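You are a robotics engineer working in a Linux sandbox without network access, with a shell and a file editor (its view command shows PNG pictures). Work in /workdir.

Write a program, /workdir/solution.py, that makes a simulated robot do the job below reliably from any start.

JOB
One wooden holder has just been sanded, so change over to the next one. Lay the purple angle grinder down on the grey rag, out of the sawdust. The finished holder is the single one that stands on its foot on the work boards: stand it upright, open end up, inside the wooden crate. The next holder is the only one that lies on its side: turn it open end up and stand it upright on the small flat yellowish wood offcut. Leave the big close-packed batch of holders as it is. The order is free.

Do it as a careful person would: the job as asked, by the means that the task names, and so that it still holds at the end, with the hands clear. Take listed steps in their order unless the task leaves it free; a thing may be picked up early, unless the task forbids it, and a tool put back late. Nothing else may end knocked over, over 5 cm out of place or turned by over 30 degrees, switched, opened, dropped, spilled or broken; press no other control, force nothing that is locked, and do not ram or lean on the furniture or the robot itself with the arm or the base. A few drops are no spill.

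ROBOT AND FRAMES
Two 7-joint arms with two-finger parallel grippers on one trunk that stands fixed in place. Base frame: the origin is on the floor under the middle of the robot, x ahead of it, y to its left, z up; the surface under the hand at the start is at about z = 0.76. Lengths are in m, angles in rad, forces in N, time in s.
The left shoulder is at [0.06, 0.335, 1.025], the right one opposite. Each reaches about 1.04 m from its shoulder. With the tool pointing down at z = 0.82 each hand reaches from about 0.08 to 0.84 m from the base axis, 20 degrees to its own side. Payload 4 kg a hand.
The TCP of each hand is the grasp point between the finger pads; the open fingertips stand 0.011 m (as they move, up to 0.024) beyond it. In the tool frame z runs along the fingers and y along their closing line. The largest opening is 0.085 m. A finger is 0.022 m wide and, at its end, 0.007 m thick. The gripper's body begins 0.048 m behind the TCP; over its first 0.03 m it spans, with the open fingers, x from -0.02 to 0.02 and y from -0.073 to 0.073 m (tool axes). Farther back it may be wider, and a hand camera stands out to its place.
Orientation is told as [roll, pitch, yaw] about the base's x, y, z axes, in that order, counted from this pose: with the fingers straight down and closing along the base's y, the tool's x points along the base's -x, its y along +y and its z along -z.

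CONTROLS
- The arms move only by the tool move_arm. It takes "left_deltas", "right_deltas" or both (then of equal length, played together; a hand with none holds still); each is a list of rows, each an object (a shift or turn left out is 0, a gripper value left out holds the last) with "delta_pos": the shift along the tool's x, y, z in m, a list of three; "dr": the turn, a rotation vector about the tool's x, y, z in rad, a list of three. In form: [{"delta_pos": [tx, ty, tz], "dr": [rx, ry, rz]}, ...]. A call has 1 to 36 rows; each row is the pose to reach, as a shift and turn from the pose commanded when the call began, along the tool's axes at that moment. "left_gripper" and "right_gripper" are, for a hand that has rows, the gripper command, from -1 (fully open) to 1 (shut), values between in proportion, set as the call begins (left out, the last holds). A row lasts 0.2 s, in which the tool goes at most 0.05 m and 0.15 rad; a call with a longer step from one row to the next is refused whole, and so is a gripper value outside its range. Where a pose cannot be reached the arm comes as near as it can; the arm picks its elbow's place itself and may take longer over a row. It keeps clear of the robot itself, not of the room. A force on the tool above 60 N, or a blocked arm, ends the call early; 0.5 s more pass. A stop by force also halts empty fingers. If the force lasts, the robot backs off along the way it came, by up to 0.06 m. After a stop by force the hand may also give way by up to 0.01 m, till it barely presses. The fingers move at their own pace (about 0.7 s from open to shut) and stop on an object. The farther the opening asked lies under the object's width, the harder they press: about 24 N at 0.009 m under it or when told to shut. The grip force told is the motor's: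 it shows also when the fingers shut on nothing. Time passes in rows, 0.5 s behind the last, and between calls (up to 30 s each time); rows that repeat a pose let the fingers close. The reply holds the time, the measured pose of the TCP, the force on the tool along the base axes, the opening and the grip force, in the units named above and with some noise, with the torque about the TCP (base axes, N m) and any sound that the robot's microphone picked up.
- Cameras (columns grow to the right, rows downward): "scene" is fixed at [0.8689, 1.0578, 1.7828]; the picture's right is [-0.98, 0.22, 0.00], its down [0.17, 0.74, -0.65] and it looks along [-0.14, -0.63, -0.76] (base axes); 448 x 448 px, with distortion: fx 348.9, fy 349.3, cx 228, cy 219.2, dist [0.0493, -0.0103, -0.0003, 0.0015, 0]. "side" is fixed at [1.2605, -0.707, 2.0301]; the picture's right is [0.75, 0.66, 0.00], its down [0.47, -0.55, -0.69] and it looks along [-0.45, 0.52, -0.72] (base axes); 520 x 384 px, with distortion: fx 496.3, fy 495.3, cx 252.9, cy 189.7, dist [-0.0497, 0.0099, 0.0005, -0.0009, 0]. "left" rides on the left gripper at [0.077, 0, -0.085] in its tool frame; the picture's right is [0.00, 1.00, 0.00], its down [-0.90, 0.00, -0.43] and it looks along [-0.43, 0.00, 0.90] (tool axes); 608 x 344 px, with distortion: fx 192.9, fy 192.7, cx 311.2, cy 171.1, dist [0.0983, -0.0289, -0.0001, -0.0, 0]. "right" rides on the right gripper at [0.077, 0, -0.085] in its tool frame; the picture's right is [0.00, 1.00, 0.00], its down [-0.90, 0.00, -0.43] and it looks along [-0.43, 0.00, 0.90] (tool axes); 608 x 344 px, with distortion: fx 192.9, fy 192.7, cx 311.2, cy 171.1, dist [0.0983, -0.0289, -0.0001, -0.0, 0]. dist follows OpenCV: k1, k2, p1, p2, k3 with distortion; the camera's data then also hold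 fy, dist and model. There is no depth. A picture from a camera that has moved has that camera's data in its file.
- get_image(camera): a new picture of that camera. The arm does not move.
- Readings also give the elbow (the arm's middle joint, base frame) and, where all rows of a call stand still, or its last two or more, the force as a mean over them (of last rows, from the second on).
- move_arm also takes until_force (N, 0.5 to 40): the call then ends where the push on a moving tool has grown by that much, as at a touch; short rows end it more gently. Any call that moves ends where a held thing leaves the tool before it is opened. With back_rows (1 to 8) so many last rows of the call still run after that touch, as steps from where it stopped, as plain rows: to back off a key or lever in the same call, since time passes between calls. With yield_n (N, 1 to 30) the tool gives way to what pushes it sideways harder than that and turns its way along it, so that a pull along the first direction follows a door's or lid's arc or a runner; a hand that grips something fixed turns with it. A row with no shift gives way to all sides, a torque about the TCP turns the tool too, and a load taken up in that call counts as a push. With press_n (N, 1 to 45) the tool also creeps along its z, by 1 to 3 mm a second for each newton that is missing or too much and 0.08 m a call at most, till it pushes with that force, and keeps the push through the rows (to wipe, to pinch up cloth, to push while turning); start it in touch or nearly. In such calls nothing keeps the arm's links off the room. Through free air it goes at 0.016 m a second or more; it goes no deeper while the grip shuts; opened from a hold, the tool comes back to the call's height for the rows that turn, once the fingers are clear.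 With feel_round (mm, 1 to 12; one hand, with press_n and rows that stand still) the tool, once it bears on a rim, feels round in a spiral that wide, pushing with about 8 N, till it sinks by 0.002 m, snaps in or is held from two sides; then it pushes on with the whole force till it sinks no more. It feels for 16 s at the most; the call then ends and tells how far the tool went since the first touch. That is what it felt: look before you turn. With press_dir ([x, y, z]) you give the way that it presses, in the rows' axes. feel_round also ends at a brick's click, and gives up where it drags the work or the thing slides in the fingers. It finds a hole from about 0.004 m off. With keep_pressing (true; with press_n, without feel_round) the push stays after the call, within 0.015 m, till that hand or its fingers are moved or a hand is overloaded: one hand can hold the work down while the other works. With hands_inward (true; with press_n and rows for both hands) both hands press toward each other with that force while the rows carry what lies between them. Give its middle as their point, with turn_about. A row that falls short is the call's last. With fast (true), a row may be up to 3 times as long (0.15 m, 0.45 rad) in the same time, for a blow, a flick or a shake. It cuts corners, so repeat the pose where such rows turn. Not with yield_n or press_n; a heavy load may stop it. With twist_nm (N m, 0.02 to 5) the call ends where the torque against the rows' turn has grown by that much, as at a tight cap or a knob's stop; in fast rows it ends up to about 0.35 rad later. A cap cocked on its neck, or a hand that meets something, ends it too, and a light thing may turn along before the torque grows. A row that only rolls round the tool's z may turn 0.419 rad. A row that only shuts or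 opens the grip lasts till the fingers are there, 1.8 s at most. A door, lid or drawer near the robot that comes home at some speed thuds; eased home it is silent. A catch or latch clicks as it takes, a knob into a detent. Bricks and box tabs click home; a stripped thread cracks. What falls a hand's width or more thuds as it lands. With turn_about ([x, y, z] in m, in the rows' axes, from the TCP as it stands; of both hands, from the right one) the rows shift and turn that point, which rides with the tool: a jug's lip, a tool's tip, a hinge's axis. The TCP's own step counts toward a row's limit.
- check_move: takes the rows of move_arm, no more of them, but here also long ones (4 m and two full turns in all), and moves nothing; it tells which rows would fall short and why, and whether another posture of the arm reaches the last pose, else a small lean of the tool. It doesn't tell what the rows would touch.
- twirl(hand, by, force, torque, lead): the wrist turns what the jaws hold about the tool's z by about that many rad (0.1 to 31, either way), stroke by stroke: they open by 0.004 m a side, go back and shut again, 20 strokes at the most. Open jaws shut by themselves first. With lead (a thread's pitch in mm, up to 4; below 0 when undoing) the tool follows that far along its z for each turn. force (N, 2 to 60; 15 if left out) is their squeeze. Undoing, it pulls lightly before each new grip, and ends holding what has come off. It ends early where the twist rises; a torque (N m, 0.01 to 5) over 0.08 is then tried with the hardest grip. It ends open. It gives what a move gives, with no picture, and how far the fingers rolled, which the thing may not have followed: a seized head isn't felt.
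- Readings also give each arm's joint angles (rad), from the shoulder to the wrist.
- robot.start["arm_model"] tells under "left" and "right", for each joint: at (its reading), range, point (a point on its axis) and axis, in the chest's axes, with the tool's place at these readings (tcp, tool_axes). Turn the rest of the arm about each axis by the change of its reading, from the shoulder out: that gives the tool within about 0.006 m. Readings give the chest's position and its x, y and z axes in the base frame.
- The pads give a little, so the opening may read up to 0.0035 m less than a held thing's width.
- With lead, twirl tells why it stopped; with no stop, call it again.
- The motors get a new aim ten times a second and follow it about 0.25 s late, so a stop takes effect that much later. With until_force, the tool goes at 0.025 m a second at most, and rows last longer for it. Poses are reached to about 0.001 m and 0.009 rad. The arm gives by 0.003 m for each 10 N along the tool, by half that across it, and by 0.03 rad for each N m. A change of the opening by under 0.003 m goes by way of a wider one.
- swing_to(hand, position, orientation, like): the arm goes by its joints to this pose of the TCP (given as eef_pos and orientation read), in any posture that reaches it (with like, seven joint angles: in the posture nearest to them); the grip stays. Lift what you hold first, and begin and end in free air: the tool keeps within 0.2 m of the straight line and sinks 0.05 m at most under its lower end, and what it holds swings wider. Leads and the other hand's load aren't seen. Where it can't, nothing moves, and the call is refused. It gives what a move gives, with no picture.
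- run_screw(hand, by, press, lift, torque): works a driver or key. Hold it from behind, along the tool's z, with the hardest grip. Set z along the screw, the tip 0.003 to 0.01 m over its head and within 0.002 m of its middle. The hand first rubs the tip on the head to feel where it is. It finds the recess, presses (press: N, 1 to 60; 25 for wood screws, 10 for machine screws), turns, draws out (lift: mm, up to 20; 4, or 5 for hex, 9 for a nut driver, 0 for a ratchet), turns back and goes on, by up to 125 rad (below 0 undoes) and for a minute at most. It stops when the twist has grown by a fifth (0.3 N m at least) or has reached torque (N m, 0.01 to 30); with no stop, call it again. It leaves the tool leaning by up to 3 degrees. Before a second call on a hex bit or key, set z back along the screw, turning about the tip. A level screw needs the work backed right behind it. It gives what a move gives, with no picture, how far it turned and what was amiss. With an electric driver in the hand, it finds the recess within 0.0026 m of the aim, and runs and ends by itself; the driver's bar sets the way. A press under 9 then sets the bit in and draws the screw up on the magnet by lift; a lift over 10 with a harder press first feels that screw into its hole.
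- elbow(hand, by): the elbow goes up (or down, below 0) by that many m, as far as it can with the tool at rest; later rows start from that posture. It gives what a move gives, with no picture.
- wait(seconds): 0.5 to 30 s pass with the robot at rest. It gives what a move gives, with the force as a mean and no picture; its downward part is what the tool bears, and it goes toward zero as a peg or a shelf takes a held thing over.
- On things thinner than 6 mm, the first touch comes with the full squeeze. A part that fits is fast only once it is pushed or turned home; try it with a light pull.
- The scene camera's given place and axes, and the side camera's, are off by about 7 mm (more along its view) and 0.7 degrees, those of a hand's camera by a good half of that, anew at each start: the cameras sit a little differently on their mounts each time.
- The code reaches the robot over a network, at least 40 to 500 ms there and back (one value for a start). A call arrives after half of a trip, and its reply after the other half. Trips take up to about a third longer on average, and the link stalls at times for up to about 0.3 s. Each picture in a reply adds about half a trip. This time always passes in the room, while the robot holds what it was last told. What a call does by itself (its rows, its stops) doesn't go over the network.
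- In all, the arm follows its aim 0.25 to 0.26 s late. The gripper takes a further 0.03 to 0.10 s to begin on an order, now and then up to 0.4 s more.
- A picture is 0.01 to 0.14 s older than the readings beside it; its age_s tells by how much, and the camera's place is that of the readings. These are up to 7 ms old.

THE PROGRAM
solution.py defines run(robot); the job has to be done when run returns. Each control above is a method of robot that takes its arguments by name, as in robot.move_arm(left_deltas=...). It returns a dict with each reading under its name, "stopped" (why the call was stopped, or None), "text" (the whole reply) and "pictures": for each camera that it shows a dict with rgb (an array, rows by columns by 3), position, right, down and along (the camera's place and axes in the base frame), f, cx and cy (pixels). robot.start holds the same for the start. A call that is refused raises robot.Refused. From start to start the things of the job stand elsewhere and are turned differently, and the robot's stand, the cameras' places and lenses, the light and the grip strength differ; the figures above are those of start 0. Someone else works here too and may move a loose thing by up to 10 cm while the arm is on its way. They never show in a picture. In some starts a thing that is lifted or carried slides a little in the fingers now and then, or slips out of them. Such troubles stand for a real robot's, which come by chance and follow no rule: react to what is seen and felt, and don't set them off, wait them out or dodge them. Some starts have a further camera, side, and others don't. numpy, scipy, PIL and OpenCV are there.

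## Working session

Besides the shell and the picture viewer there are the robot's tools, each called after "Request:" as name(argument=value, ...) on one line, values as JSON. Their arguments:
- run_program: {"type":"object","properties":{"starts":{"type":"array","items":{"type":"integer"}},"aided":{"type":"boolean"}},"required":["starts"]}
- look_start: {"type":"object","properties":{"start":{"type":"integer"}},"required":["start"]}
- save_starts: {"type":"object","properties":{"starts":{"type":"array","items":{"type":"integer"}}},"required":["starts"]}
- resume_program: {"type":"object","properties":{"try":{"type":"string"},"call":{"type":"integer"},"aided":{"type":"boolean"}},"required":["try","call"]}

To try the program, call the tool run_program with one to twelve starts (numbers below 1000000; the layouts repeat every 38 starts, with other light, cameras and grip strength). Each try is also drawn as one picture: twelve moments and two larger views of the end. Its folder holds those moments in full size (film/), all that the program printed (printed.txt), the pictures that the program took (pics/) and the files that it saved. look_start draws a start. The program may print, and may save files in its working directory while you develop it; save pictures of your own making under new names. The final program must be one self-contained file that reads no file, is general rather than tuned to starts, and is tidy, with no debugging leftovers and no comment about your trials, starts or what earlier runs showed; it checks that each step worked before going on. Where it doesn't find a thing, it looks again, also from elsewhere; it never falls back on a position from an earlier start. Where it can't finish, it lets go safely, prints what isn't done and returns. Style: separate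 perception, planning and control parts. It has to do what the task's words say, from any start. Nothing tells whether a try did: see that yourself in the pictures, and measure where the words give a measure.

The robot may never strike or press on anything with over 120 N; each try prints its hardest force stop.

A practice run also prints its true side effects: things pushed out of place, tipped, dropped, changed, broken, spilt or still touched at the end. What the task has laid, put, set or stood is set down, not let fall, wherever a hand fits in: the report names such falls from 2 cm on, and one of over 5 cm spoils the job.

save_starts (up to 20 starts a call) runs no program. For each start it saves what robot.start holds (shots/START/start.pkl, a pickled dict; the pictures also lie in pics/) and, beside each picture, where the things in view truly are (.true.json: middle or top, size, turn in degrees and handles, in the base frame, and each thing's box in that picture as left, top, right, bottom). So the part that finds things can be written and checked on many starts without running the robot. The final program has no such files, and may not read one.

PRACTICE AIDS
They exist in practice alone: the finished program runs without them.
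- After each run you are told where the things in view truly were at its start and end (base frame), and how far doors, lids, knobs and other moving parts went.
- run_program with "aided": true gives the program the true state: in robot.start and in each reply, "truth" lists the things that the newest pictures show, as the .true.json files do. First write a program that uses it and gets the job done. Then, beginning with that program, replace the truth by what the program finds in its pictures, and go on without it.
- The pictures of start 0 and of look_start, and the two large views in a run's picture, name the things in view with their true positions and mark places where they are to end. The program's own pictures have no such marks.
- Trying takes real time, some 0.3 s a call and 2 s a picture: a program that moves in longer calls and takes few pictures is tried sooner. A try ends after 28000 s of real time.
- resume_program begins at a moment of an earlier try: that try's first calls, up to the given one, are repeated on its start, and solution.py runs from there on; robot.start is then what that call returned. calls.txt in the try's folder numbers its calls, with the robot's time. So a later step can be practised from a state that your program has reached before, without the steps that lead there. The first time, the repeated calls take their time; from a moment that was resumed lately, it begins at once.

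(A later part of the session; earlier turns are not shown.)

```bash
cd /workdir && cat src/40_colour.py src/50_plan.py
```

```text
# =============================================================================
# Perception: grinder, rag and bare boards, by colour and parallax
# =============================================================================

def ramp(value, zero, one):
    return np.clip((value - zero) / (one - zero), 0, 1)


def grinder_colours(view):
    """Per pixel: how purple, how black or purple, and how red it is, against the wood all round."""
    wood = np.median(view.channels[::4, ::4][view.free[::4, ::4] > 0.5], 0)
    light, blue, green = np.moveaxis(view.channels - wood, -1, 0)
    purple = ramp(blue, 0.30, 0.45) * ramp(green, -0.35, -0.60) * ramp(green + 0.4 * blue, -0.05, -0.25)
    body = np.maximum(purple, ramp(blue, 0.2, 0.35) * ramp(light, -0.3, -0.6))
    red = ramp(blue, 0.0, -0.2) * ramp(green, -0.8, -1.3)
    return blur(np.stack([purple, body, red], -1).astype(np.float32), 0.8)


class GrinderBody(Model):
    """A round body, purple in front and black behind, told from what lies beside and beyond it."""

    def __init__(self):
        rows = []    # along the axis, beside it as seen, the weights of purple and of body
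        for along in np.arange(GRINDER_TAIL + 0.014, GRINDER_NECK - 0.004, 0.008):
            purple = 1.0 if along > GRINDER_SEAM else -1.0
            for side in (-1, 1):
                rows += [(along, side * share * GRINDER_RADIUS, purple / 2, 0.5) for share in (0.5, 0.88)]
                if along < 0.05:
                    rows.append((along, side * 1.15 * GRINDER_RADIUS, -0.5, -0.7))
        for beside in np.linspace(-0.02, 0.02, 6):
            rows += [(GRINDER_NECK + 0.006, beside, -1, 0), (GRINDER_TAIL - 0.008, beside, 0, -0.5)]
        self.along, self.beside, *weights = np.array(rows).T
        self.weights = np.transpose(weights)
        self.worth = np.maximum(self.weights.sum(1), self.weights[:, 1]).clip(0)
        self.doubt = 0.15 * self.worth.sum()

    def evidence(self, view, poses, crate):
        centres = poses.place(np.outer(self.along, (1, 0, 0)))
        across = np.cross(poses.R[:, None, :, 0], view.pose.p - centres)
        points = centres + self.beside[:, None] * across / np.linalg.norm(across, axis=-1, keepdims=True)
        pixels = view.project(points)
        weight = view.sees(points, pixels, crate)
        response = np.sum(sample(view.grinder_colours, pixels)[..., :2] * self.weights, -1)
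        return np.sum(response * weight, 1), weight @ self.worth


GRINDER_BODY = GrinderBody()


def with_pad(views, body):
    """The grinder's frame, rolled about its axis to where the red rim of the pad shows."""
    angles = np.linspace(0, 2 * np.pi, 36, endpoint=False)
    rim = GRINDER_PAD + GRINDER_PAD_RADIUS * np.stack([np.cos(angles), 0 * angles, np.sin(angles)], -1)
    poses = Pose.stack([body @ Pose(R=turn([roll, 0, 0])) for roll in angles])
    red = sum(sample(blur(view.grinder_colours[..., 2], 3), view.project(poses.place(rim))).sum(1)
              for view in views)
    return poses[np.argmax(red)]


def find_grinder(views, ground, near=None, crate=None):
    grid = search_grid(near, 0.30, 0.005)
    z = ground + GRINDER_LYING_HEIGHT
    layers = [view.top_down(view.grinder_colours[..., 0], grid, z, crate, 2.5) for view in views]
    purple = sum(colour * valid for colour, valid in layers) / (sum(valid for _, valid in layers) + 0.5)
    middle = grid.at(*np.unravel_index(np.argmax(blur(purple, 5)), purple.shape))
    starts = [(*(middle - (GRINDER_SEAM + GRINDER_NECK) / 2 * level(yaw)[:2]), z, yaw)
              for yaw in deg(np.arange(0, 360, 10))]
    start = starts[np.argmax(GRINDER_BODY.score(views, Pose.stack([flat_pose(*s) for s in starts]), crate))]
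    body = GRINDER_BODY.refine(views, flat_pose, start, (0.008, 0.008, 0.004, 0.08), crate)
    return Sighting(with_pad(views, body.pose), body.score)


def disc(radius, grid):
    size = 2 * int(radius / grid.step) + 1
    return cv2.getStructuringElement(cv2.MORPH_ELLIPSE, (size, size))


def disc_mean(image, radius, grid):
    kernel = disc(radius, grid).astype(np.float32)
    return cv2.filter2D(image.astype(np.float32), -1, kernel / kernel.sum())


def filled_hull(mask):
    hull = np.zeros(mask.shape, np.uint8)
    if mask.any():
        cv2.fillConvexPoly(hull, cv2.convexHull(np.argwhere(mask)[:, ::-1].astype(np.int32)), 1)
    return hull > 0


class BenchMap:
    """The bench from above. Views agree on the grain of bare boards, and disagree on what is raised."""

    def __init__(self, views, ground, crate):
        self.grid = grid = Grid(*BENCH, 0.004)
        grain, valid = map(np.array, zip(*(board_texture(view, grid, ground, crate) for view in views)))
        grain, self.count = grain * valid, valid.sum(0)
        power = np.sum(grain ** 2, 0) / self.count.clip(1)
        shared = (grain.sum(0) ** 2 - self.count * power) / (self.count * (self.count - 1)).clip(1)
        spread = np.where(self.count > 1, power - shared, 0)
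        self.raised = ramp(blur(spread, 2), 0.08, 0.25)
        flat = blur(shared, 6) > 0.6 * blur(power, 6) + 0.01
        self.top = filled_hull(cv2.erode(flat.astype(np.uint8), disc(0.02, grid)) > 0)

    def bare_places(self):
        """Places (x, y) on the bench with nothing on the boards close by."""
        bare = disc_mean((self.raised > 0.5) | (self.count < 2) | ~self.top, 0.07, self.grid) < 0.06
        return self.grid.at(*(8 * np.argwhere(bare[::8, ::8]).T))


def greyness(views, grid, ground, crate):
    """Blue against green from above, chiefly from the nearest view, and where that is known."""
    z = ground + 0.012
    total, weights = 0.0, 1e-6
    for view in views:
        log, valid = view.top_down(view.log, grid, z, crate, 1.8)
        weight = valid * (log[..., 1] < np.log(260)) / np.sum((grid.points(z) - view.pose.p) ** 2, -1) ** 3
        total, weights = total + weight * (log[..., 2] - log[..., 1]), weights + weight
    known = weights > 1e-3
    return np.where(known, total / weights, np.median((total / weights)[known])).astype(np.float32), known


def find_rag(views, ground, crate, bench, near=None):
    """The points (x, y) that the rag covers, or None: an evenly grey patch with folds, amid warmer wood."""
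    grid = bench.grid
    grey, known = greyness(views, grid, ground, crate)
    ring = [(0.16 * level(a)[:2] / grid.step).round().astype(int) for a in np.arange(12) * np.pi / 6]
    smooth = blur(grey, 5)
    wood = np.median([np.roll(smooth, offset, (0, 1)) for offset in ring], 0)
    mottle = np.sqrt(np.maximum(blur(grey ** 2, 3) - blur(grey, 3) ** 2, 0))
    cloth = ramp(grey - wood, 0.02, 0.07) * ramp(grey - wood, 0.26, 0.20) * ramp(mottle, 0.06, 0.03)
    if near is None:
        score = disc_mean(cloth * bench.top * (0.3 + 0.7 * bench.raised), 0.07, grid)
    else:
        score = disc_mean(cloth, 0.08, grid) * (gap(grid.points(0), near) < 0.13)
    seed = np.unravel_index(np.argmax(score), score.shape)
    if score[seed] < 0.25:
        return None
    away = gap(grid.points(0), grid.at(*seed))
    contrast = np.median(grey[away < 0.06]) - wood[seed]
    alike = (np.abs((blur(grey, 0.7) - wood[seed]) / contrast - 1.15) < 0.65) & (away < 0.16) & known
    mask = cv2.morphologyEx(alike.astype(np.uint8), cv2.MORPH_CLOSE, disc(0.005, grid))
    labels = cv2.connectedComponents(cv2.morphologyEx(mask, cv2.MORPH_OPEN, disc(0.025, grid)))[1]
    core = labels[(away < 0.05) & (labels > 0)]
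    return grid.at(*np.nonzero(filled_hull(labels == np.bincount(core).argmax()))) if len(core) else None


# =============================================================================
# Planning: reach, clearance and routes
# =============================================================================

APPROACH = 0.09         # the hand comes in, and backs out, this far along its fingers
LEAST_CLEARANCE = 0.010
GOOD_CLEARANCE = 0.035
SHOULDER_TORQUE = 34.8                # N m
ARM_WEIGHTS = (19.4, 18.9, 10.4)      # N: the arm's own weight, shared out to elbow, wrist and TCP
FOREARM_BALL = np.array([(0.0, 0.0, 0.0, 0.055)])


@dataclass
class Box:
    pose: Pose
    half: tuple
    flare: float = 0.0    # how much wider it gets per unit of its height

    def distance(self, points):
        x, y, z = np.moveaxis(self.pose.local(points), -1, 0)
        wider = self.flare * np.clip(z, -self.half[2], self.half[2])
        x, y, z = np.abs(x) - self.half[0] - wider, np.abs(y) - self.half[1] - wider, np.abs(z) - self.half[2]
        outside = np.sqrt(x.clip(0) ** 2 + y.clip(0) ** 2 + z.clip(0) ** 2)
        return outside + np.minimum(np.maximum(np.maximum(x, y), z), 0)


def holder_boxes(holder):
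    return [Box(holder, (holder_width(0.0), holder_width(0.0), HOLDER_HALF), np.tan(HOLDER_TAPER))]


def crate_boxes(crate):
    (x, y), z, wall, post = CRATE_HALF, CRATE_HEIGHT / 2, CRATE_WALL / 2, CRATE_POST / 2
    parts = [((side * (x - wall), 0, z), (wall, y, z)) for side in (-1, 1)]
    parts += [((0, side * (y - wall), z), (x, wall, z)) for side in (-1, 1)]
    parts += [((a * (x - CRATE_WALL - post), b * (y - CRATE_WALL - post), z), (post, post, z))
              for a in (-1, 1) for b in (-1, 1)]
    return [Box(crate @ Pose(centre), half) for centre, half in parts]


def grinder_boxes(grinder):
    return [Box(grinder @ Pose(((GRINDER_TAIL + 0.06) / 2, 0, 0)), ((0.06 - GRINDER_TAIL) / 2, 0.031, 0.033)),
            Box(grinder @ Pose(((GRINDER_NOSE + 0.06) / 2, 0, 0)), ((GRINDER_NOSE - 0.06) / 2, 0.04, 0.04)),
            Box(grinder @ Pose(GRINDER_PAD), (GRINDER_PAD_RADIUS, 0.016, GRINDER_PAD_RADIUS))]


def offcut_boxes(offcut):
    return [Box(offcut @ Pose((0, 0, OFFCUT_HEIGHT / 2)), (0.041, 0.041, OFFCUT_HEIGHT / 2))]


def rag_middle(rag):
    return rag.mean(0)


def rag_boxes(rag, ground):
    (x, y), size, angle = cv2.minAreaRect(rag.astype(np.float32))
    return [Box(flat_pose(x, y, ground + 0.015, deg(angle)), (size[0] / 2 - 0.015, size[1] / 2 - 0.015, 0.015))]


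HOLDER_BALLS = np.array([(a * (holder_width(z) - 0.008), b * (holder_width(z) - 0.008), z, 0.009)
                         for a, b in itertools.product((-1, 0, 1), repeat=2)
                         for z in (-0.05, -0.025, 0.0, 0.025, 0.05)])
GRINDER_BALLS = np.array(
    [(x, 0, 0, 0.032) for x in np.arange(GRINDER_TAIL + 0.025, GRINDER_NOSE - 0.02, 0.025)]
    + [(*(GRINDER_PAD + 0.042 * np.array([np.cos(a), 0, np.sin(a)])), 0.014) for a in np.arange(10) * np.pi / 5])


def balls_in(frame, balls):
    return np.column_stack([frame.place(balls[:, :3]), balls[:, 3]])


def clearance(poses, balls, boxes):
    """For each pose, the least distance between balls that ride with it and the boxes."""
    centres = poses.place(balls[:, :3])
    least = np.full(centres.shape[:-2], 1.0)
    low, high = centres.reshape(-1, 3).min(0), centres.reshape(-1, 3).max(0)
    for box in boxes:
        if np.linalg.norm(box.pose.p - box.pose.p.clip(low, high)) < np.linalg.norm(box.half) + 0.15:
            least = np.minimum(least, np.min(box.distance(centres) - balls[:, 3], -1))
    return least


def tightness(clear, least=LEAST_CLEARANCE, good=GOOD_CLEARANCE):
    """A cost: 0 with good clearance, 1 with the least allowed, infinite below it."""
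    return np.where(clear < least, np.inf, ramp(clear, good, least) ** 2)


@dataclass
class Scene:
    """What is known of the bench."""

    ground: float
    crate: Pose
    finished: Pose
    next: Pose
    offcut: Pose
    grinder: Pose
    rag: np.ndarray
    bare: np.ndarray

    def boxes(self, *without):
        parts = {"bench": [Box(Pose((0.8, 0.3, self.ground - 0.5)), (1.0, 1.5, 0.492))],
                 "crate": crate_boxes(self.crate), "finished": holder_boxes(self.finished),
                 "next": holder_boxes(self.next), "offcut": offcut_boxes(self.offcut),
                 "grinder": grinder_boxes(self.grinder), "rag": rag_boxes(self.rag, self.ground)}
        return [box for name, boxes in parts.items() if name not in without for box in boxes]


class Reach:
    """What one arm can reach with its elbow up."""

    def __init__(self, start, side):
        model = start["arm_model"][side]
        self.side = side
        self.mirror = 1 if side == "left" else -1
        joints = np.array([model["point"][1], model["point"][3], model["point"][5], model["tcp"]])
        self.shoulder = np.array(start["chest position"]) + np.array(start["chest axes"]).T @ joints[0]
        self.upper, self.fore, self.hand = np.linalg.norm(np.diff(joints, axis=0), axis=1)
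        self.nearest, self.farthest = 0.29, self.upper + self.fore - 0.008

    def _span(self, tool):
        return tool.backed(self.hand).p - self.shoulder

    def joints(self, tool, like=None):
        """The joint angles; of the wrist's two postures, the less wound one, or the one nearer to `like`."""
        span = self._span(tool)
        length, heading = np.linalg.norm(span, axis=-1), heading_of(span)
        a, b = self.upper, self.fore
        elbow = np.pi - np.arccos(np.clip((a * a + b * b - length ** 2) / (2 * a * b), -1, 1))
        lift = np.arccos(span[..., 2] / length) - np.arccos(
            np.clip((a * a + length ** 2 - b * b) / (2 * a * length), -1, 1))
        angles = np.stack([heading, lift + elbow], -1)
        forearm = Rotation.from_euler("ZY", angles.reshape(-1, 2)).as_matrix().reshape(tool.R.shape)
        m = np.swapaxes(forearm, -1, -2) @ tool.R * (-1, -1, 1)
        wrist = np.stack([self.mirror * np.arctan2(m[..., 1, 2], m[..., 0, 2]), np.arccos(m[..., 2, 2].clip(-1, 1)),
                          self.mirror * np.arctan2(m[..., 2, 1], -m[..., 2, 0])], -1)
        flipped = wrap(wrist * (1, -1, 1) + (np.pi, 0, np.pi))
        if like is None:
            flip = np.abs(flipped[..., ::2]).max(-1) + 1.0 < np.abs(wrist[..., ::2]).max(-1)
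        else:
            wrist, flipped = (like[4:] + wrap(angles - like[4:]) for angles in (wrist, flipped))
            flip = np.abs(flipped - like[4:]).sum(-1) < np.abs(wrist - like[4:]).sum(-1)
        return np.concatenate([np.stack([-self.mirror * heading, lift, 0 * lift, elbow], -1),
                               np.where(flip[..., None], flipped, wrist)], -1)

    def tools(self, joints):
        """The tool's poses at rows of joint angles."""
        heading, lift, elbow = -self.mirror * joints[:, 0], joints[:, 1], joints[:, 3]
        upper, fore = (Rotation.from_euler("ZY", np.column_stack([heading, pitch])) for pitch in (lift, lift + elbow))
        R = (fore * Rotation.from_euler("ZYZ", joints[:, 4:] * (self.mirror, 1, self.mirror))).as_matrix() * (-1, -1, 1)
        return Pose(self.shoulder + upper.apply(self.upper * UP) + fore.apply(self.fore * UP), R).backed(-self.hand)

    def way(self, start, goal, like):
        """Close-set poses from start to goal: straight, or joint by joint where the wrist would wind up."""
        count = 3 + int(np.linalg.norm(goal.p - start.p) / 0.012 + angle_between(start, goal) / 0.06)
        straight = self.within(between(start, goal, np.linspace(0, 1, count)))
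        first, last = self.joints(start, like), self.joints(goal)
        joints = self.joints(straight, (first + last) / 2)
        if np.abs(np.diff(np.vstack([first, joints, last]), axis=0)).max() < 0.25 and np.abs(joints[:, 5]).max() < 2.0:
            return straight
        return self.tools(np.linspace(first, last, 3 + int(np.abs(last - first).sum() / 0.05)))

    def cost(self, tool):
        """How awkward a pose is; infinite if it is out of reach."""
        length, q = np.linalg.norm(self._span(tool), axis=-1), self.joints(tool)
        roll, bend = np.abs(q[..., 4::2]).max(-1), np.abs(q[..., 5])
        cost = (0.5 * ramp(length, self.farthest - 0.03, self.farthest) ** 2 + ramp(length, 0.40, self.nearest) ** 2
                + 0.08 * roll + ramp(roll, 1.9, 2.7) + ramp(bend, 1.6, 1.95) + 0.4 * ramp(q[..., 5], 0.4, 0.0)
                + ramp(np.abs(q[..., 0]), 1.2, 2.0))
        able = (length > self.nearest) & (length < self.farthest) & (roll < 2.7) & (bend < 1.95)
        return np.where(able, cost, np.inf)

    def elbow(self, tool):
        swing, lift = np.moveaxis(self.joints(tool)[..., :2] * (-self.mirror, 1), -1, 0)
        return self.shoulder + self.upper * np.stack(
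            [np.sin(lift) * np.cos(swing), np.sin(lift) * np.sin(swing), np.cos(lift)], -1)

    def payload(self, tool):
        """The weight that the shoulder's motor can lift at this pose, besides the arm's own."""
        points = [self.elbow(tool), tool.backed(self.hand).p, tool.p]
        outward = self._span(tool) * (1, 1, 0)
        outward /= np.linalg.norm(outward, axis=-1, keepdims=True)
        levers = [np.sum((point - self.shoulder) * outward, -1) for point in points]
        return (SHOULDER_TORQUE - np.tensordot(ARM_WEIGHTS, levers, 1)) / np.maximum(levers[-1], 0.1)

    def within(self, tool, margin=0.0):
        """The pose, shifted level towards or away from the shoulder if it is out of reach."""
        span = self._span(tool)
        flat = np.linalg.norm(span[..., :2], axis=-1)
        limits = [np.sqrt(np.maximum(r * r - span[..., 2] ** 2, 0.01))
                  for r in (self.nearest - 0.01 + margin, self.farthest + 0.002 - margin)]
        return tool.shifted(span * (1, 1, 0) * (np.clip(flat, *limits) / flat - 1)[..., None])

    def heading_to(self, point):
        return heading_of(np.asarray(point)[..., :2] - self.shoulder[:2])


def whole_hand(opening=MAX_OPENING, load=None):
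    return np.vstack([hand_balls(opening), CAMERA_BALLS] + ([] if load is None else [load]))


def access_cost(reach, tools, boxes, opening=MAX_OPENING):
    """The cost of coming in to each of these poses along the fingers, or of backing out of it."""
    cost = reach.cost(tools)
    hand = whole_hand(opening)
    worst = np.zeros_like(cost)
    for back in (0.0, APPROACH / 2, APPROACH):
        able = np.isfinite(cost + worst)
        if able.any():
            worst[able] = np.maximum(worst[able], tightness(clearance(tools[able].backed(back), hand, boxes)))
    able = np.isfinite(cost + worst)
    if able.any():
        wrist, elbow = tools[able].backed(reach.hand).p, reach.elbow(tools[able])
        forearm = Pose([wrist + share * (elbow - wrist) for share in (0.25, 0.5, 0.75)])
        worst[able] += tightness(clearance(forearm, FOREARM_BALL, boxes).min(0))
    return cost + worst + 0.3 * reach.cost(reach.within(tools.backed(APPROACH)))


def between(start, end, shares):
    """Poses on the straight way from one to the other."""
    shares = np.asarray(shares, float)[:, None]
    spin = Rotation.from_rotvec(shares * rotvec_of(end.R @ start.R.T)).as_matrix()
    return Pose(start.p + shares * (end.p - start.p), spin @ start.R)


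def angle_between(a, b):
    return np.linalg.norm(rotvec_of(a.R.T @ b.R))


def plan_route(reach, start, like, goal, balls, boxes):
    """Legs to the goal, each an array of close-set poses: up, across and down, as low as is safe."""
    def straight(a, b):
        return reach.within(between(a, b, np.linspace(0, 1, 3 + int(np.linalg.norm(b.p - a.p) / 0.012))))

    def room(leg):
        return clearance(leg, balls, boxes).min()

    leaving, arriving = (min(room(end), GOOD_CLEARANCE) - 0.003 for end in (start, goal))
    direct = reach.way(start, goal, like)
    if np.linalg.norm(direct.p - start.p, axis=1).max() < 0.06 and room(direct) >= min(leaving, arriving):
        return [direct]
    best, best_slack = None, -np.inf
    for height in np.arange(min(start.p[2], goal.p[2]), max(1.30, start.p[2] + 0.01), 0.02):
        for back in (0.0, 0.06):
            a, b = (end.backed(back * (end.p[2] < height)) for end in (start, goal))
            a, b = (reach.within(end.shifted(max(height - end.p[2], 0) * UP)) for end in (a, b))
            legs = [straight(start, a), reach.way(a, b, like), straight(b, goal)]
            slack = min(room(legs[0]) - leaving, room(legs[1]) - GOOD_CLEARANCE + 0.005, room(legs[2]) - arriving)
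            if slack >= 0:
                return legs
            if slack > best_slack:
                best, best_slack = legs, slack
    if best_slack < min(0.002 - min(leaving, arriving), -0.002):
        raise Trouble("no clear way")
    return best


def out_of_sight(tools, points, balls, crate):
    """For each tool pose, the share of the points that its camera cannot see past the hand, its load and the crate."""
    cameras = tools @ CAMERA_IN_TOOL
    rays = (points - cameras.p[:, None]) @ cameras.R
    hidden = (np.abs(rays[..., 0]) > 1.3 * rays[..., 2]) | (np.abs(rays[..., 1]) > 0.8 * rays[..., 2])
    rays /= np.linalg.norm(rays, axis=-1, keepdims=True)
    for centre, radius in zip(CAMERA_IN_TOOL.local(balls[:, :3]), balls[:, 3] + 0.008):
        if centre[2] > 0.02:
            hidden |= rays @ centre > np.sqrt(max(centre @ centre - radius ** 2, 0))
    if crate is not None:
        hidden |= [hidden_by(crate, eye, points) for eye in cameras.p]
    return hidden.mean(1)


def outline_points(scene, name):
    """Some points round a thing that a picture of it should show."""
    if name == "crate":
        return scene.crate.place([(*corner, CRATE_HEIGHT + 0.001) for corner, _ in rectangle(*CRATE_HALF)]
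                                 + [(*np.add(*side) / 2, CRATE_HEIGHT + 0.001) for side in rectangle(*CRATE_HALF)])
    middle = np.r_[rag_middle(scene.rag), scene.ground] if name == "rag" else getattr(scene, name).p
    radius = 0.11 if name in ("rag", "grinder") else 0.045
    return middle + radius * np.array([level(a) for a in np.arange(8) * np.pi / 4]) + 0.02 * UP


def plan_viewpoints(reach, like, scene, name, distance, count, balls):
    """Tool poses from which the camera has a thing in plain view, from well apart."""
    points = outline_points(scene, name)
    target = points.mean(0)
    options = []
    for side, slant, raised in itertools.product(deg(np.arange(-80, 81, 20)), deg((0, 15, 30, 45)), deg((15, 0))):
        heading = reach.heading_to(target) + side
        axes = tool_axes(heading, slant + raised)
        eye = target - distance * (np.sin(slant) * level(heading) - np.cos(slant) * UP)
        options.append(Pose(eye - axes @ CAMERA_IN_TOOL.p, axes))
    tools = reach.within(Pose.stack(options), 0.03)
    eyes, joints = (tools @ CAMERA_IN_TOOL).p, reach.joints(tools)
    cost = (reach.cost(tools) + tightness(clearance(tools, balls, scene.boxes()), 0.03, 0.06)
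            + 4 * out_of_sight(tools, points, balls, scene.crate))
    chosen = []
    while len(chosen) < count and np.isfinite(cost.min()):
        best = np.argmin(cost + 0.15 * np.abs(joints - like).sum(1))
        chosen.append(tools[best])
        like, cost = joints[best], cost + 3 * ramp(np.linalg.norm(eyes - eyes[best], axis=1), 0.7 * distance, 0)
    return chosen


def plan_glance(reach, scene, name, tool, balls, boxes):
    """A pose near the tool's, turned alike, from which the camera sees a support past the held thing."""
    forward = unit((tool.z + tool.R[:, 0]) * (1, 1, 0))
    heights = (0.23, 0.28) if name == "crate" else (0.04, 0.08, 0.13)
    shifts = np.array([-back * forward + side * np.cross(UP, forward) + up * UP for back, side, up in
                       itertools.product((0, 0.05, 0.1, 0.16, 0.22), (0, 0.06, -0.06, 0.12, -0.12), heights)])
    tools = Pose(tool.p + shifts, tool.R)
    cost = (reach.cost(tools) + tightness(clearance(tools, balls, boxes), 0.02, 0.05)
            + 5 * out_of_sight(tools, outline_points(scene, name), balls, scene.crate)
            + 5 * np.linalg.norm(shifts, axis=1))
    if not np.isfinite(cost.min()):
        raise Trouble(f"no place to look at the {NAMES[name]} from")
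    return tools[np.argmin(cost)]
```

```bash
cd /workdir && cat src/52_holder.py src/54_crate.py src/56_grinder.py src/60_arm.py
```

```text
# =============================================================================
# Planning: moving a holder
# =============================================================================

REGRIP_COST = 2.0


@dataclass
class Places:
    """Poses at which a holder may be put down, with a cost for each."""

    poses: Pose
    costs: np.ndarray


@dataclass
class Transfer:
    """Take a thing with the tool at `pick` and bring it to `target`, its final place or one on the way."""

    pick: Pose
    target: Pose
    final: bool


def holder_grips():
    """Grips across two opposite walls, in the holder's frame, with their costs."""
    grips, costs = [], []
    palm = hand_balls(0.066)
    palm = palm[np.abs(palm[:, 1]) < 0.03]
    for lean in (0, 10, 20, 25, 30, 35, 40, 45, 50, 55, 60, 65, 70, 80, 90, 100, 110, 120, 130, 140, 150, 165):
        spots = (0.042, 0.030) if lean < 70 else (0.030, 0.0) if lean <= 100 else (-0.02, -0.04)
        for along, back, roll in itertools.product(spots, (0.0, 0.012), (0.0, np.pi)):
            grip = Pose(along * UP, tool_axes(0.0, deg(lean), roll)).backed(back)
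            if clearance(grip, palm, holder_boxes(Pose())) > 0.006 and grip.p[2] < 0.046:
                grips.append(grip)
                costs.append(15 * back + 8 * abs(along) + 0.1 * (roll > 0))
    return Pose.stack(grips), np.array(costs)


GRIPS, GRIP_COSTS = holder_grips()
QUARTERS = Pose.stack([Pose(R=turn(k * np.pi / 2 * UP)) for k in range(4)])


def from_above(tools):
    return (tools.z[..., 2] < -0.15) & (np.abs(tools.R[..., 2, 1]) < 0.6)


def holder_access(reach, holders, grips, boxes):
    """Costs [pose, quarter turn, grip] of the open hand coming to holders at these poses."""
    cost = np.full((len(holders), 4, len(grips)), np.inf)
    for k in range(4):
        tools = (holders @ QUARTERS[k])[:, None] @ grips
        usable = from_above(tools)
        if usable.any():
            tools = tools[usable]
            cost[:, k][usable] = access_cost(reach, tools, boxes) + 0.3 * ramp(tools.R[:, 2, 0], 0.0, -0.5)
    return cost


def holder_picks(reach, holder, boxes):
    """For each grip, the cost and the tool pose of its best pick. The jaws may square a slanted holder."""
    best, picks = np.full(len(GRIPS), np.inf), Pose(GRIPS.p, GRIPS.R)
    hand = hand_balls(MAX_OPENING)
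    for skew, k in itertools.product(deg((0, 4, -4, 8, -8, 12, -12, 16, -16, 20, -20, 25, -25)), range(4)):
        tools = (holder @ QUARTERS[k] @ GRIPS).spun(skew)
        usable = from_above(tools) & (best > 8 * abs(skew))
        if not usable.any():
            continue
        tools, cost = tools[usable], np.full(len(GRIPS), np.inf)
        room = np.min([clearance(tools.backed(back), hand, holder_boxes(holder))
                       for back in np.arange(0, 0.06, 0.01)], 0)
        cost[usable] = (access_cost(reach, tools, boxes) + tightness(room, 0.002, 0.007) + 8 * abs(skew)
                        + 0.6 * ramp(tools.R[:, 2, 0], 0.0, -0.5))
        better = cost < best
        best[better] = cost[better]
        picks.p[better], picks.R[better] = tools.p[better[usable]], tools.R[better[usable]]
    return best + GRIP_COSTS, picks


def best_places(reach, places, grips, boxes):
    """For each grip, the cost and the holder's pose of its best placing."""
    cost = holder_access(reach, places.poses, grips, boxes) + places.costs[:, None, None]
    cost = cost.reshape(-1, len(grips))
    index, quarter = np.divmod(cost.argmin(0), 4)
    return cost.min(0), places.poses[index] @ QUARTERS[quarter]


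def crate_places(reach, scene):
    """Upright on the crate's floor, the middle preferred."""
    spots = scene.crate.place(list(itertools.product(np.linspace(-0.12, 0.12, 13), np.linspace(-0.08, 0.08, 9), [0])))
    spots = spots[np.argsort(gap(spots, reach.shoulder))[:70]]
    poses = Pose.stack([holder_pose("standing", x, y, reach.heading_to((x, y)) + side, scene.ground + CRATE_FLOOR)
                        for x, y, _ in spots for side in deg((0, 18, -18, 36, -36))])
    room = clearance(poses, HOLDER_BALLS, crate_boxes(scene.crate))
    return Places(poses, 2 * gap(poses.p, scene.crate.p) + tightness(room, 0.015, 0.04))


def offcut_places(reach, scene):
    """Upright on the middle of the offcut; square with it, all four feet bear best."""
    turns = deg(np.arange(-45, 45, 7.5))
    return Places(Pose.stack([holder_pose("standing", *scene.offcut.p[:2], scene.offcut.yaw + angle,
                                          scene.ground + OFFCUT_HEIGHT) for angle in turns]), 0.5 * np.abs(turns))


def resting_places(reach, scene, name, stance, count=12):
    """On bare boards well within reach, for putting a holder down in between."""
    holder = getattr(scene, name)
    spots = np.column_stack([scene.bare, np.full(len(scene.bare), scene.ground + 0.02)])
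    room = clearance(Pose(spots), np.zeros((1, 4)), scene.boxes(name, "bench"))
    cost = (tightness(room, 0.08, 0.16) + gap(spots, holder.p) + 3 * np.abs(gap(spots, reach.shoulder) - 0.58)
            + np.where(in_crate(scene.crate, spots), np.inf, 0))
    poses = []
    while count and np.isfinite(cost.min()):
        spot = spots[np.argmin(cost)]
        cost[gap(spots, spot) < 0.06] = np.inf
        count -= 1
        poses += [holder_pose(stance, *spot[:2], yaw, scene.ground)
                  for yaw in deg(np.arange(0, 360 if stance == "lying" else 90, 15))]
    if not poses:
        raise NoPlan("no bare spot on the boards")
    poses = Pose.stack(poses)
    room = clearance(Pose(poses.p), np.zeros((1, 4)), scene.boxes(name, "bench"))
    return Places(poses, gap(poses.p, holder.p) + 0.5 * tightness(room, 0.05, 0.16))


def plan_holder(reach, scene, name, places):
    """The next transfer of a holder towards the places: directly, or to a rest where it can be taken anew."""
    holder, boxes = getattr(scene, name), scene.boxes(name)
    pick_cost, picks = holder_picks(reach, holder, boxes)
    if not np.isfinite(pick_cost).any():
        raise NoPlan("the holder cannot be gripped where it is")
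    place_cost, targets = best_places(reach, places, GRIPS, boxes)
    if not np.isfinite(place_cost).any():
        raise NoPlan("the holder's place cannot be reached")
    grip = np.argmin(pick_cost + place_cost)
    direct = pick_cost[grip] + place_cost[grip]
    plan = Transfer(picks[grip], targets[grip], True)
    if direct < REGRIP_COST + pick_cost.min() + (place_cost + GRIP_COSTS).min():
        return plan

    takes = np.nonzero(pick_cost < pick_cost.min() + 1.5)[0]
    gives = np.nonzero(place_cost < place_cost.min() + 1.0)[0]
    rests = resting_places(reach, scene, name, "standing" if stance_of(holder) == "standing" else "lying")
    onward = holder_access(reach, rests.poses, GRIPS[gives], boxes) + (place_cost + GRIP_COSTS)[gives]
    tools = (rests.poses[:, None] @ QUARTERS)[:, :, None] @ GRIPS[takes]
    turning = np.arccos(np.clip((np.sum(tools.R * picks.R[takes], (-1, -2)) - 1) / 2, -1, 1))
    cost = (REGRIP_COST + pick_cost[takes] + holder_access(reach, rests.poses, GRIPS[takes], boxes) + 0.2 * turning
            + (rests.costs + onward.min((1, 2)).clip(max=20))[:, None, None])
    if not np.isfinite(min(cost.min(), direct)):
        raise NoPlan("no room to take the holder anew")
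    if direct < cost.min():
        return plan
    rest, quarter, take = np.unravel_index(np.argmin(cost), cost.shape)
    return Transfer(picks[takes[take]], rests.poses[rest] @ QUARTERS[quarter], False)


def plan_placing(reach, scene, name, places, grip):
    """The best of the places for a holder that is held with this grip."""
    cost, targets = best_places(reach, places, Pose.stack([grip]), scene.boxes(name))
    if not np.isfinite(cost[0]):
        raise Trouble("the holder cannot be put there as it is held")
    return targets[0]


# =============================================================================
# Planning: drawing a far crate within reach, and pushing it back
# =============================================================================

CRATE_RIM_BALLS = np.array([(*(a + (b - a) * share), z, 0.001) for a, b in np.array(rectangle(*CRATE_HALF))
                            for share in np.arange(0, 1, 0.05) for z in (0.015, 0.06)])
CRATE_GRIPS = GRIPS[(GRIPS.z[:, 2] < -0.45) & (GRIPS.R[:, 2, 0] >= 0)]


def wall_middle(crate, outward):
    """The outer middle of the wall that faces most nearly this way, at the boards, and its normal."""
    k = np.argmax([level(crate.yaw + k * np.pi / 2) @ outward for k in range(4)])
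    normal = level(crate.yaw + k * np.pi / 2)
    return crate.p + CRATE_HALF[k % 2] * normal, normal


def hand_at_wall(reach, scene, outward, inside):
    """The steepest pose of the shut hand a little off the top slat, inside or outside the wall."""
    middle, normal = wall_middle(scene.crate, outward)
    for lean in deg(np.arange(15, 61, 5)):
        for off in np.arange(0.02, 0.08, 0.004):
            tool = Pose(middle + (-off if inside else off) * normal + (CRATE_HEIGHT - 0.018) * UP,
                        tool_axes(heading_of(-normal), lean))
            if clearance(tool, whole_hand(0.0), scene.boxes()) > 0.012:
                if reach.cost(tool) < 0.6:
                    return tool
                break
    raise NoPlan("the crate's wall cannot be reached")


def plan_crate_pull(reach, scene):
    """The shift of the crate that best brings its floor within reach; zero if none is needed."""
    def placing_cost(shift):
        moved = replace(scene, crate=scene.crate.shifted(shift))
        return best_places(reach, crate_places(reach, moved), CRATE_GRIPS, moved.boxes("finished"))[0].min()

    best_shift = np.zeros(3)
    best = placing_cost(best_shift)
    others = scene.boxes("crate", "bench")
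    towards = unit((reach.shoulder - scene.crate.p) * (1, 1, 0))
    for normal in (level(scene.crate.yaw + k * np.pi / 2) for k in range(4)):
        for distance in np.arange(0.02, 0.21, 0.02) if normal @ towards > 0.4 else ():
            room = clearance(scene.crate.shifted(distance * normal), CRATE_RIM_BALLS, others)
            cost = 1.0 + 3 * distance + tightness(room, 0.008, 0.025)
            if cost >= best:
                break
            cost += placing_cost(distance * normal)
            if cost < best:
                best, best_shift = cost, distance * normal
    if not np.isfinite(best):
        raise NoPlan("the crate's floor is out of reach, and there is no room to draw it nearer")
    return best_shift


# =============================================================================
# Planning: moving the grinder
# =============================================================================

GRINDER_BALANCE = 0.030        # its centre of weight, along its axis
GRINDER_WEIGHT = 15.5          # N
GRINDER_CARRY_HEIGHT = 0.075   # above where it lies


def axis_frame(grinder):
    """The grinder's frame without its roll about its own axis."""
    return flat_pose(*grinder.p, grinder.yaw)


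def grinder_grips(grinder, spots):
    """Grips across the body at these spots along it, in the grinder's frame, with their costs.

    A steeper lean would bring the palm onto the switch."""
    grips, costs = [], []
    for along, lean, tip, roll in itertools.product(spots, deg((-10, 0, 10, 15, 20, 24, 28)), deg((0, -8, 8)), (0, np.pi)):
        grips.append(Pose((along, 0, 0), turn([tip, 0, 0]) @ tool_axes(0.0, lean, roll)))
        costs.append(ramp(lean, deg(15), deg(30)) ** 2 + 3 * abs(tip) + 0.3 * (roll > 0) + 5 * abs(along - spots[0]))
    return grinder.inverse() @ axis_frame(grinder) @ Pose.stack(grips), np.array(costs)


def carrying_grips(grinder):
    """At the centre of weight, or just behind the switch if that has rolled to the side."""
    switch_aside = abs(grinder.R[2, 2]) < 0.75
    return grinder_grips(grinder, [0.012 if switch_aside else GRINDER_BALANCE])


def carrying_cost(reach, tools, boxes):
    spare = np.minimum(reach.payload(tools), reach.payload(tools.shifted(GRINDER_CARRY_HEIGHT * UP))) - GRINDER_WEIGHT
    return access_cost(reach, tools, boxes) + tightness(spare, 1.0, 3.0)


def plan_grinder_placing(reach, scene, grips):
    """For each grip, the cost and the grinder's pose of its best placing on the rag."""
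    boxes = scene.boxes("grinder", "rag")
    targets, costs = [], []
    for spin, dx, dy in itertools.product(deg(np.arange(-90, 91, 10)), *[(0, -0.015, 0.015, -0.03, 0.03)] * 2):
        grinder = scene.grinder.spun(spin)
        middle = np.r_[rag_middle(scene.rag) + (dx, dy), scene.ground + GRINDER_LYING_HEIGHT]
        targets.append(grinder.shifted(middle - grinder.place((GRINDER_BALANCE / 2, 0, 0))))
        costs.append(0.6 * abs(spin) + 25 * np.hypot(dx, dy))
    targets = Pose.stack(targets)
    costs += tightness(clearance(targets, GRINDER_BALLS, scene.boxes("grinder", "rag", "bench")), 0.012, 0.05)
    cost = carrying_cost(reach, targets[:, None] @ grips, boxes) + costs[:, None]
    return cost.min(0), targets[cost.argmin(0)]


def plan_grinder_slide(reach, scene):
    """A slide along the boards that brings the grinder near enough for the arm to lift it."""
    boxes, things = scene.boxes("grinder"), scene.boxes("grinder", "bench")
    grips, grip_cost = grinder_grips(scene.grinder, [GRINDER_BALANCE - 0.02, -0.01, -0.035])
    picks = scene.grinder @ grips
    grip_cost += access_cost(reach, picks, scene.boxes("grinder", "rag"))
    lifts, lift_cost = carrying_grips(scene.grinder)
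    at_first = min(clearance(scene.grinder, GRINDER_BALLS, things), 0.010) - 0.002
    best, plan = np.inf, None
    for side in deg(np.arange(-70, 71, 7)):
        way = -level(reach.heading_to(scene.grinder.p) + side)
        targets = Pose(scene.grinder.p + np.outer(np.arange(0.02, 0.40, 0.02), way), scene.grinder.R)
        room = np.minimum.accumulate(clearance(targets, GRINDER_BALLS, things))
        cost = (5 * gap(targets.p, scene.grinder.p) + tightness(room, at_first, 0.03)
                + np.min(carrying_cost(reach, targets[:, None] @ lifts, boxes) + lift_cost, 1))
        cost = cost[:, None] + grip_cost + access_cost(reach, targets[:, None] @ grips, boxes[:-1])
        if cost.min() < best:
            best = cost.min()
            target, grip = np.unravel_index(np.argmin(cost), cost.shape)
            plan = Transfer(picks[grip], targets[target], False)
    if plan is None:
        raise NoPlan("the grinder is too far out to lift, and there is no room to slide it nearer")
    return plan


def plan_grinder(reach, scene):
    """The next transfer of the grinder: onto the rag if the arm can lift it where it lies, else a slide."""
    grips, cost = carrying_grips(scene.grinder)
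    picks = scene.grinder @ grips
    cost += carrying_cost(reach, picks, scene.boxes("grinder", "rag"))
    if not np.isfinite(cost).any():
        return plan_grinder_slide(reach, scene)
    place_cost, targets = plan_grinder_placing(reach, scene, grips)
    grip = np.argmin(cost + place_cost)
    if not np.isfinite(cost[grip] + place_cost[grip]):
        raise NoPlan("the rag cannot be reached with the grinder")
    return Transfer(picks[grip], targets[grip], True)


# =============================================================================
# Control
# =============================================================================

TOOL_DOWN = np.diag([-1.0, 1.0, -1.0])
ROW_SHIFT, ROW_TURN = 0.030, 0.10
CALL_ROWS = 22          # few enough that a call turns the tool by less than half a turn
SWING_HEIGHT = 1.18


class Arm:
    """One arm with its gripper and camera, and its latest readings."""

    def __init__(self, robot, side):
        self.robot, self.side = robot, side
        self.reach = Reach(robot.start, side)
        self.home = Pose((0.45, 0.46 * self.reach.mirror, 1.20), tool_axes(0.0, deg(30)))
        self.mount = Pose()
        self._read(robot.start)

    def _read(self, reply):
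        def reading(name):
            return np.array(reply[f"{self.side}_{name}"], float)

        axes = Rotation.from_euler("xyz", reading("orientation")).as_matrix() @ TOOL_DOWN
        self.pose, self.joints = Pose(reading("eef_pos"), axes), reading("joint angles")
        self.force = reading("mean force" if f"{self.side}_mean force" in reply else "force")
        self.width = float(reading("width"))
        self.stopped = reply.get("stopped")

    def _command(self, control, **arguments):
        try:
            self._read(control(**arguments))
        except self.robot.Refused as refusal:
            raise Trouble(f"the robot refused: {refusal}") from refusal

    def _rows(self, poses):
        return {f"{self.side}_deltas": [{"delta_pos": self.pose.local(pose.p).tolist(),
                                         "dr": rotvec_of(self.pose.R.T @ pose.R).tolist()} for pose in poses]}

    def _straight(self, goal):
        return self.reach.within(between(self.pose, goal, np.linspace(0, 1, 40)))

    @staticmethod
    def _calls(leg, pace):
        """The leg cut into calls, each an array of poses for rows that ease in and out."""
        spins = Rotation.from_matrix(leg.R)
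        sizes = np.maximum(np.linalg.norm(np.diff(leg.p, axis=0), axis=1) / ROW_SHIFT,
                           (spins[1:] * spins[:-1].inv()).magnitude() / ROW_TURN) / pace
        progress = np.r_[0, np.cumsum(sizes + 1e-6)]
        calls = int(np.ceil(progress[-1] / CALL_ROWS))
        rows = np.arange(int(np.ceil(progress[-1] / calls)) + 2)
        speeds = np.minimum(1, np.minimum(rows + 1, len(rows) - rows) / 2.5)
        for call in range(calls):
            at = np.minimum((call + np.cumsum(speeds) / speeds.sum()) / calls, 1) * progress[-1]
            yield Pose(np.transpose([np.interp(at, progress, v) for v in leg.p.T]),
                       Slerp(progress, spins)(at).as_matrix())

    def _run(self, leg, pace):
        for poses in self._calls(leg, pace):
            self._command(self.robot.move_arm, **self._rows(poses))
            if self.stopped:
                raise Trouble(f"the arm was stopped: {self.stopped}")
            if np.linalg.norm(self.pose.p - poses[-1].p) > 0.025 or angle_between(self.pose, poses[-1]) > 0.2:
                raise Trouble("the arm fell short")

    def move(self, goal, pace=1.0):
        self._run(self._straight(goal), pace)

    def shift(self, by, pace=1.0):
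        self.move(self.pose.shifted(by), pace)

    def feel_towards(self, goal, force, pace=0.2):
        """Creeps to the goal; tells whether a touch of that force ended the move."""
        for poses in self._calls(self._straight(goal), pace):
            self._command(self.robot.move_arm, until_force=force, **self._rows(poses))
            if self.stopped:
                return True
        return False

    def can_follow(self, legs):
        poses = [leg[int(i)] for leg in legs for i in np.linspace(0, len(leg) - 1, 3 + min(len(leg) // 8, 9))[1:]]
        try:
            reply = self.robot.check_move(**self._rows(poses[:36]))
        except self.robot.Refused:
            return False
        return not any("fall short" in key for key in reply)

    def swing(self, goal):
        """Goes by its joints into the posture with the elbow up. Both ends must be high above the bench."""
        self._command(self.robot.swing_to, hand=self.side, position=goal.p.tolist(),
                      orientation=Rotation.from_matrix(goal.R @ TOOL_DOWN).as_euler("xyz").tolist(),
                      like=self.reach.joints(goal).tolist())
        if self.stopped:
            raise Trouble(f"the arm was stopped: {self.stopped}")

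    def high(self, pose):
        return self.reach.within(pose.shifted(max(SWING_HEIGHT - pose.p[2], 0) * UP), 0.03)

    def travel(self, goal, balls, boxes, then=None, pace=1.0):
        """Goes to the goal clear of the boxes, in a posture from which the pose `then` can be reached."""
        onward = [] if then is None else [between(goal, then, (0, 0.5, 1))]
        for fresh_start in (None, self.high(goal), self.home, self.high(goal)):
            if fresh_start is not None:
                self._rise(balls, boxes, pace)
                try:
                    self.swing(fresh_start)
                except Trouble:
                    continue
            route = plan_route(self.reach, self.pose, self.joints, goal, balls, boxes)
            if self.can_follow(route + onward):
                return self._follow(route, pace)
        raise Trouble("the arm cannot get there")

    def _rise(self, balls, boxes, pace):
        ways = [[self._straight(clear), self.reach.within(between(clear, self.high(clear), np.linspace(0, 1, 20)))]
                for clear in (self.pose, self.pose.backed(0.06))]
        self._follow(max(ways, key=lambda legs: min(0.02, *(clearance(leg, balls, boxes).min() for leg in legs))), pace)

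    def _follow(self, legs, pace):
        for leg in legs:
            if np.linalg.norm(leg.p - self.pose.p, axis=1).max() > 0.002 or angle_between(leg[-1], self.pose) > 0.015:
                self._run(leg, pace)

    def open_to(self, opening):
        """Sets the fingers; 0 shuts them on whatever is between them."""
        self._command(self.robot.move_arm, **self._rows([self.pose] * 5),
                      **{f"{self.side}_gripper": 1 - 2 * min(opening / MAX_OPENING, 1.0)})

    def sink(self, by):
        """Goes a small step down and stays there a moment, for a steady reading of the force."""
        self._command(self.robot.move_arm, **self._rows([self.pose.shifted(-by * UP)] * 4))

    def look(self, load=None):
        """A view from the hand's camera; `load` are the balls of a held thing that hides part of it."""
        picture = self.robot.get_image(camera=self.side)["pictures"][self.side]
        balls = hand_balls(self.width)
        view = View(picture, balls if load is None else np.vstack([balls, load]))
        view.pose = view.given @ self.mount
        return view
```

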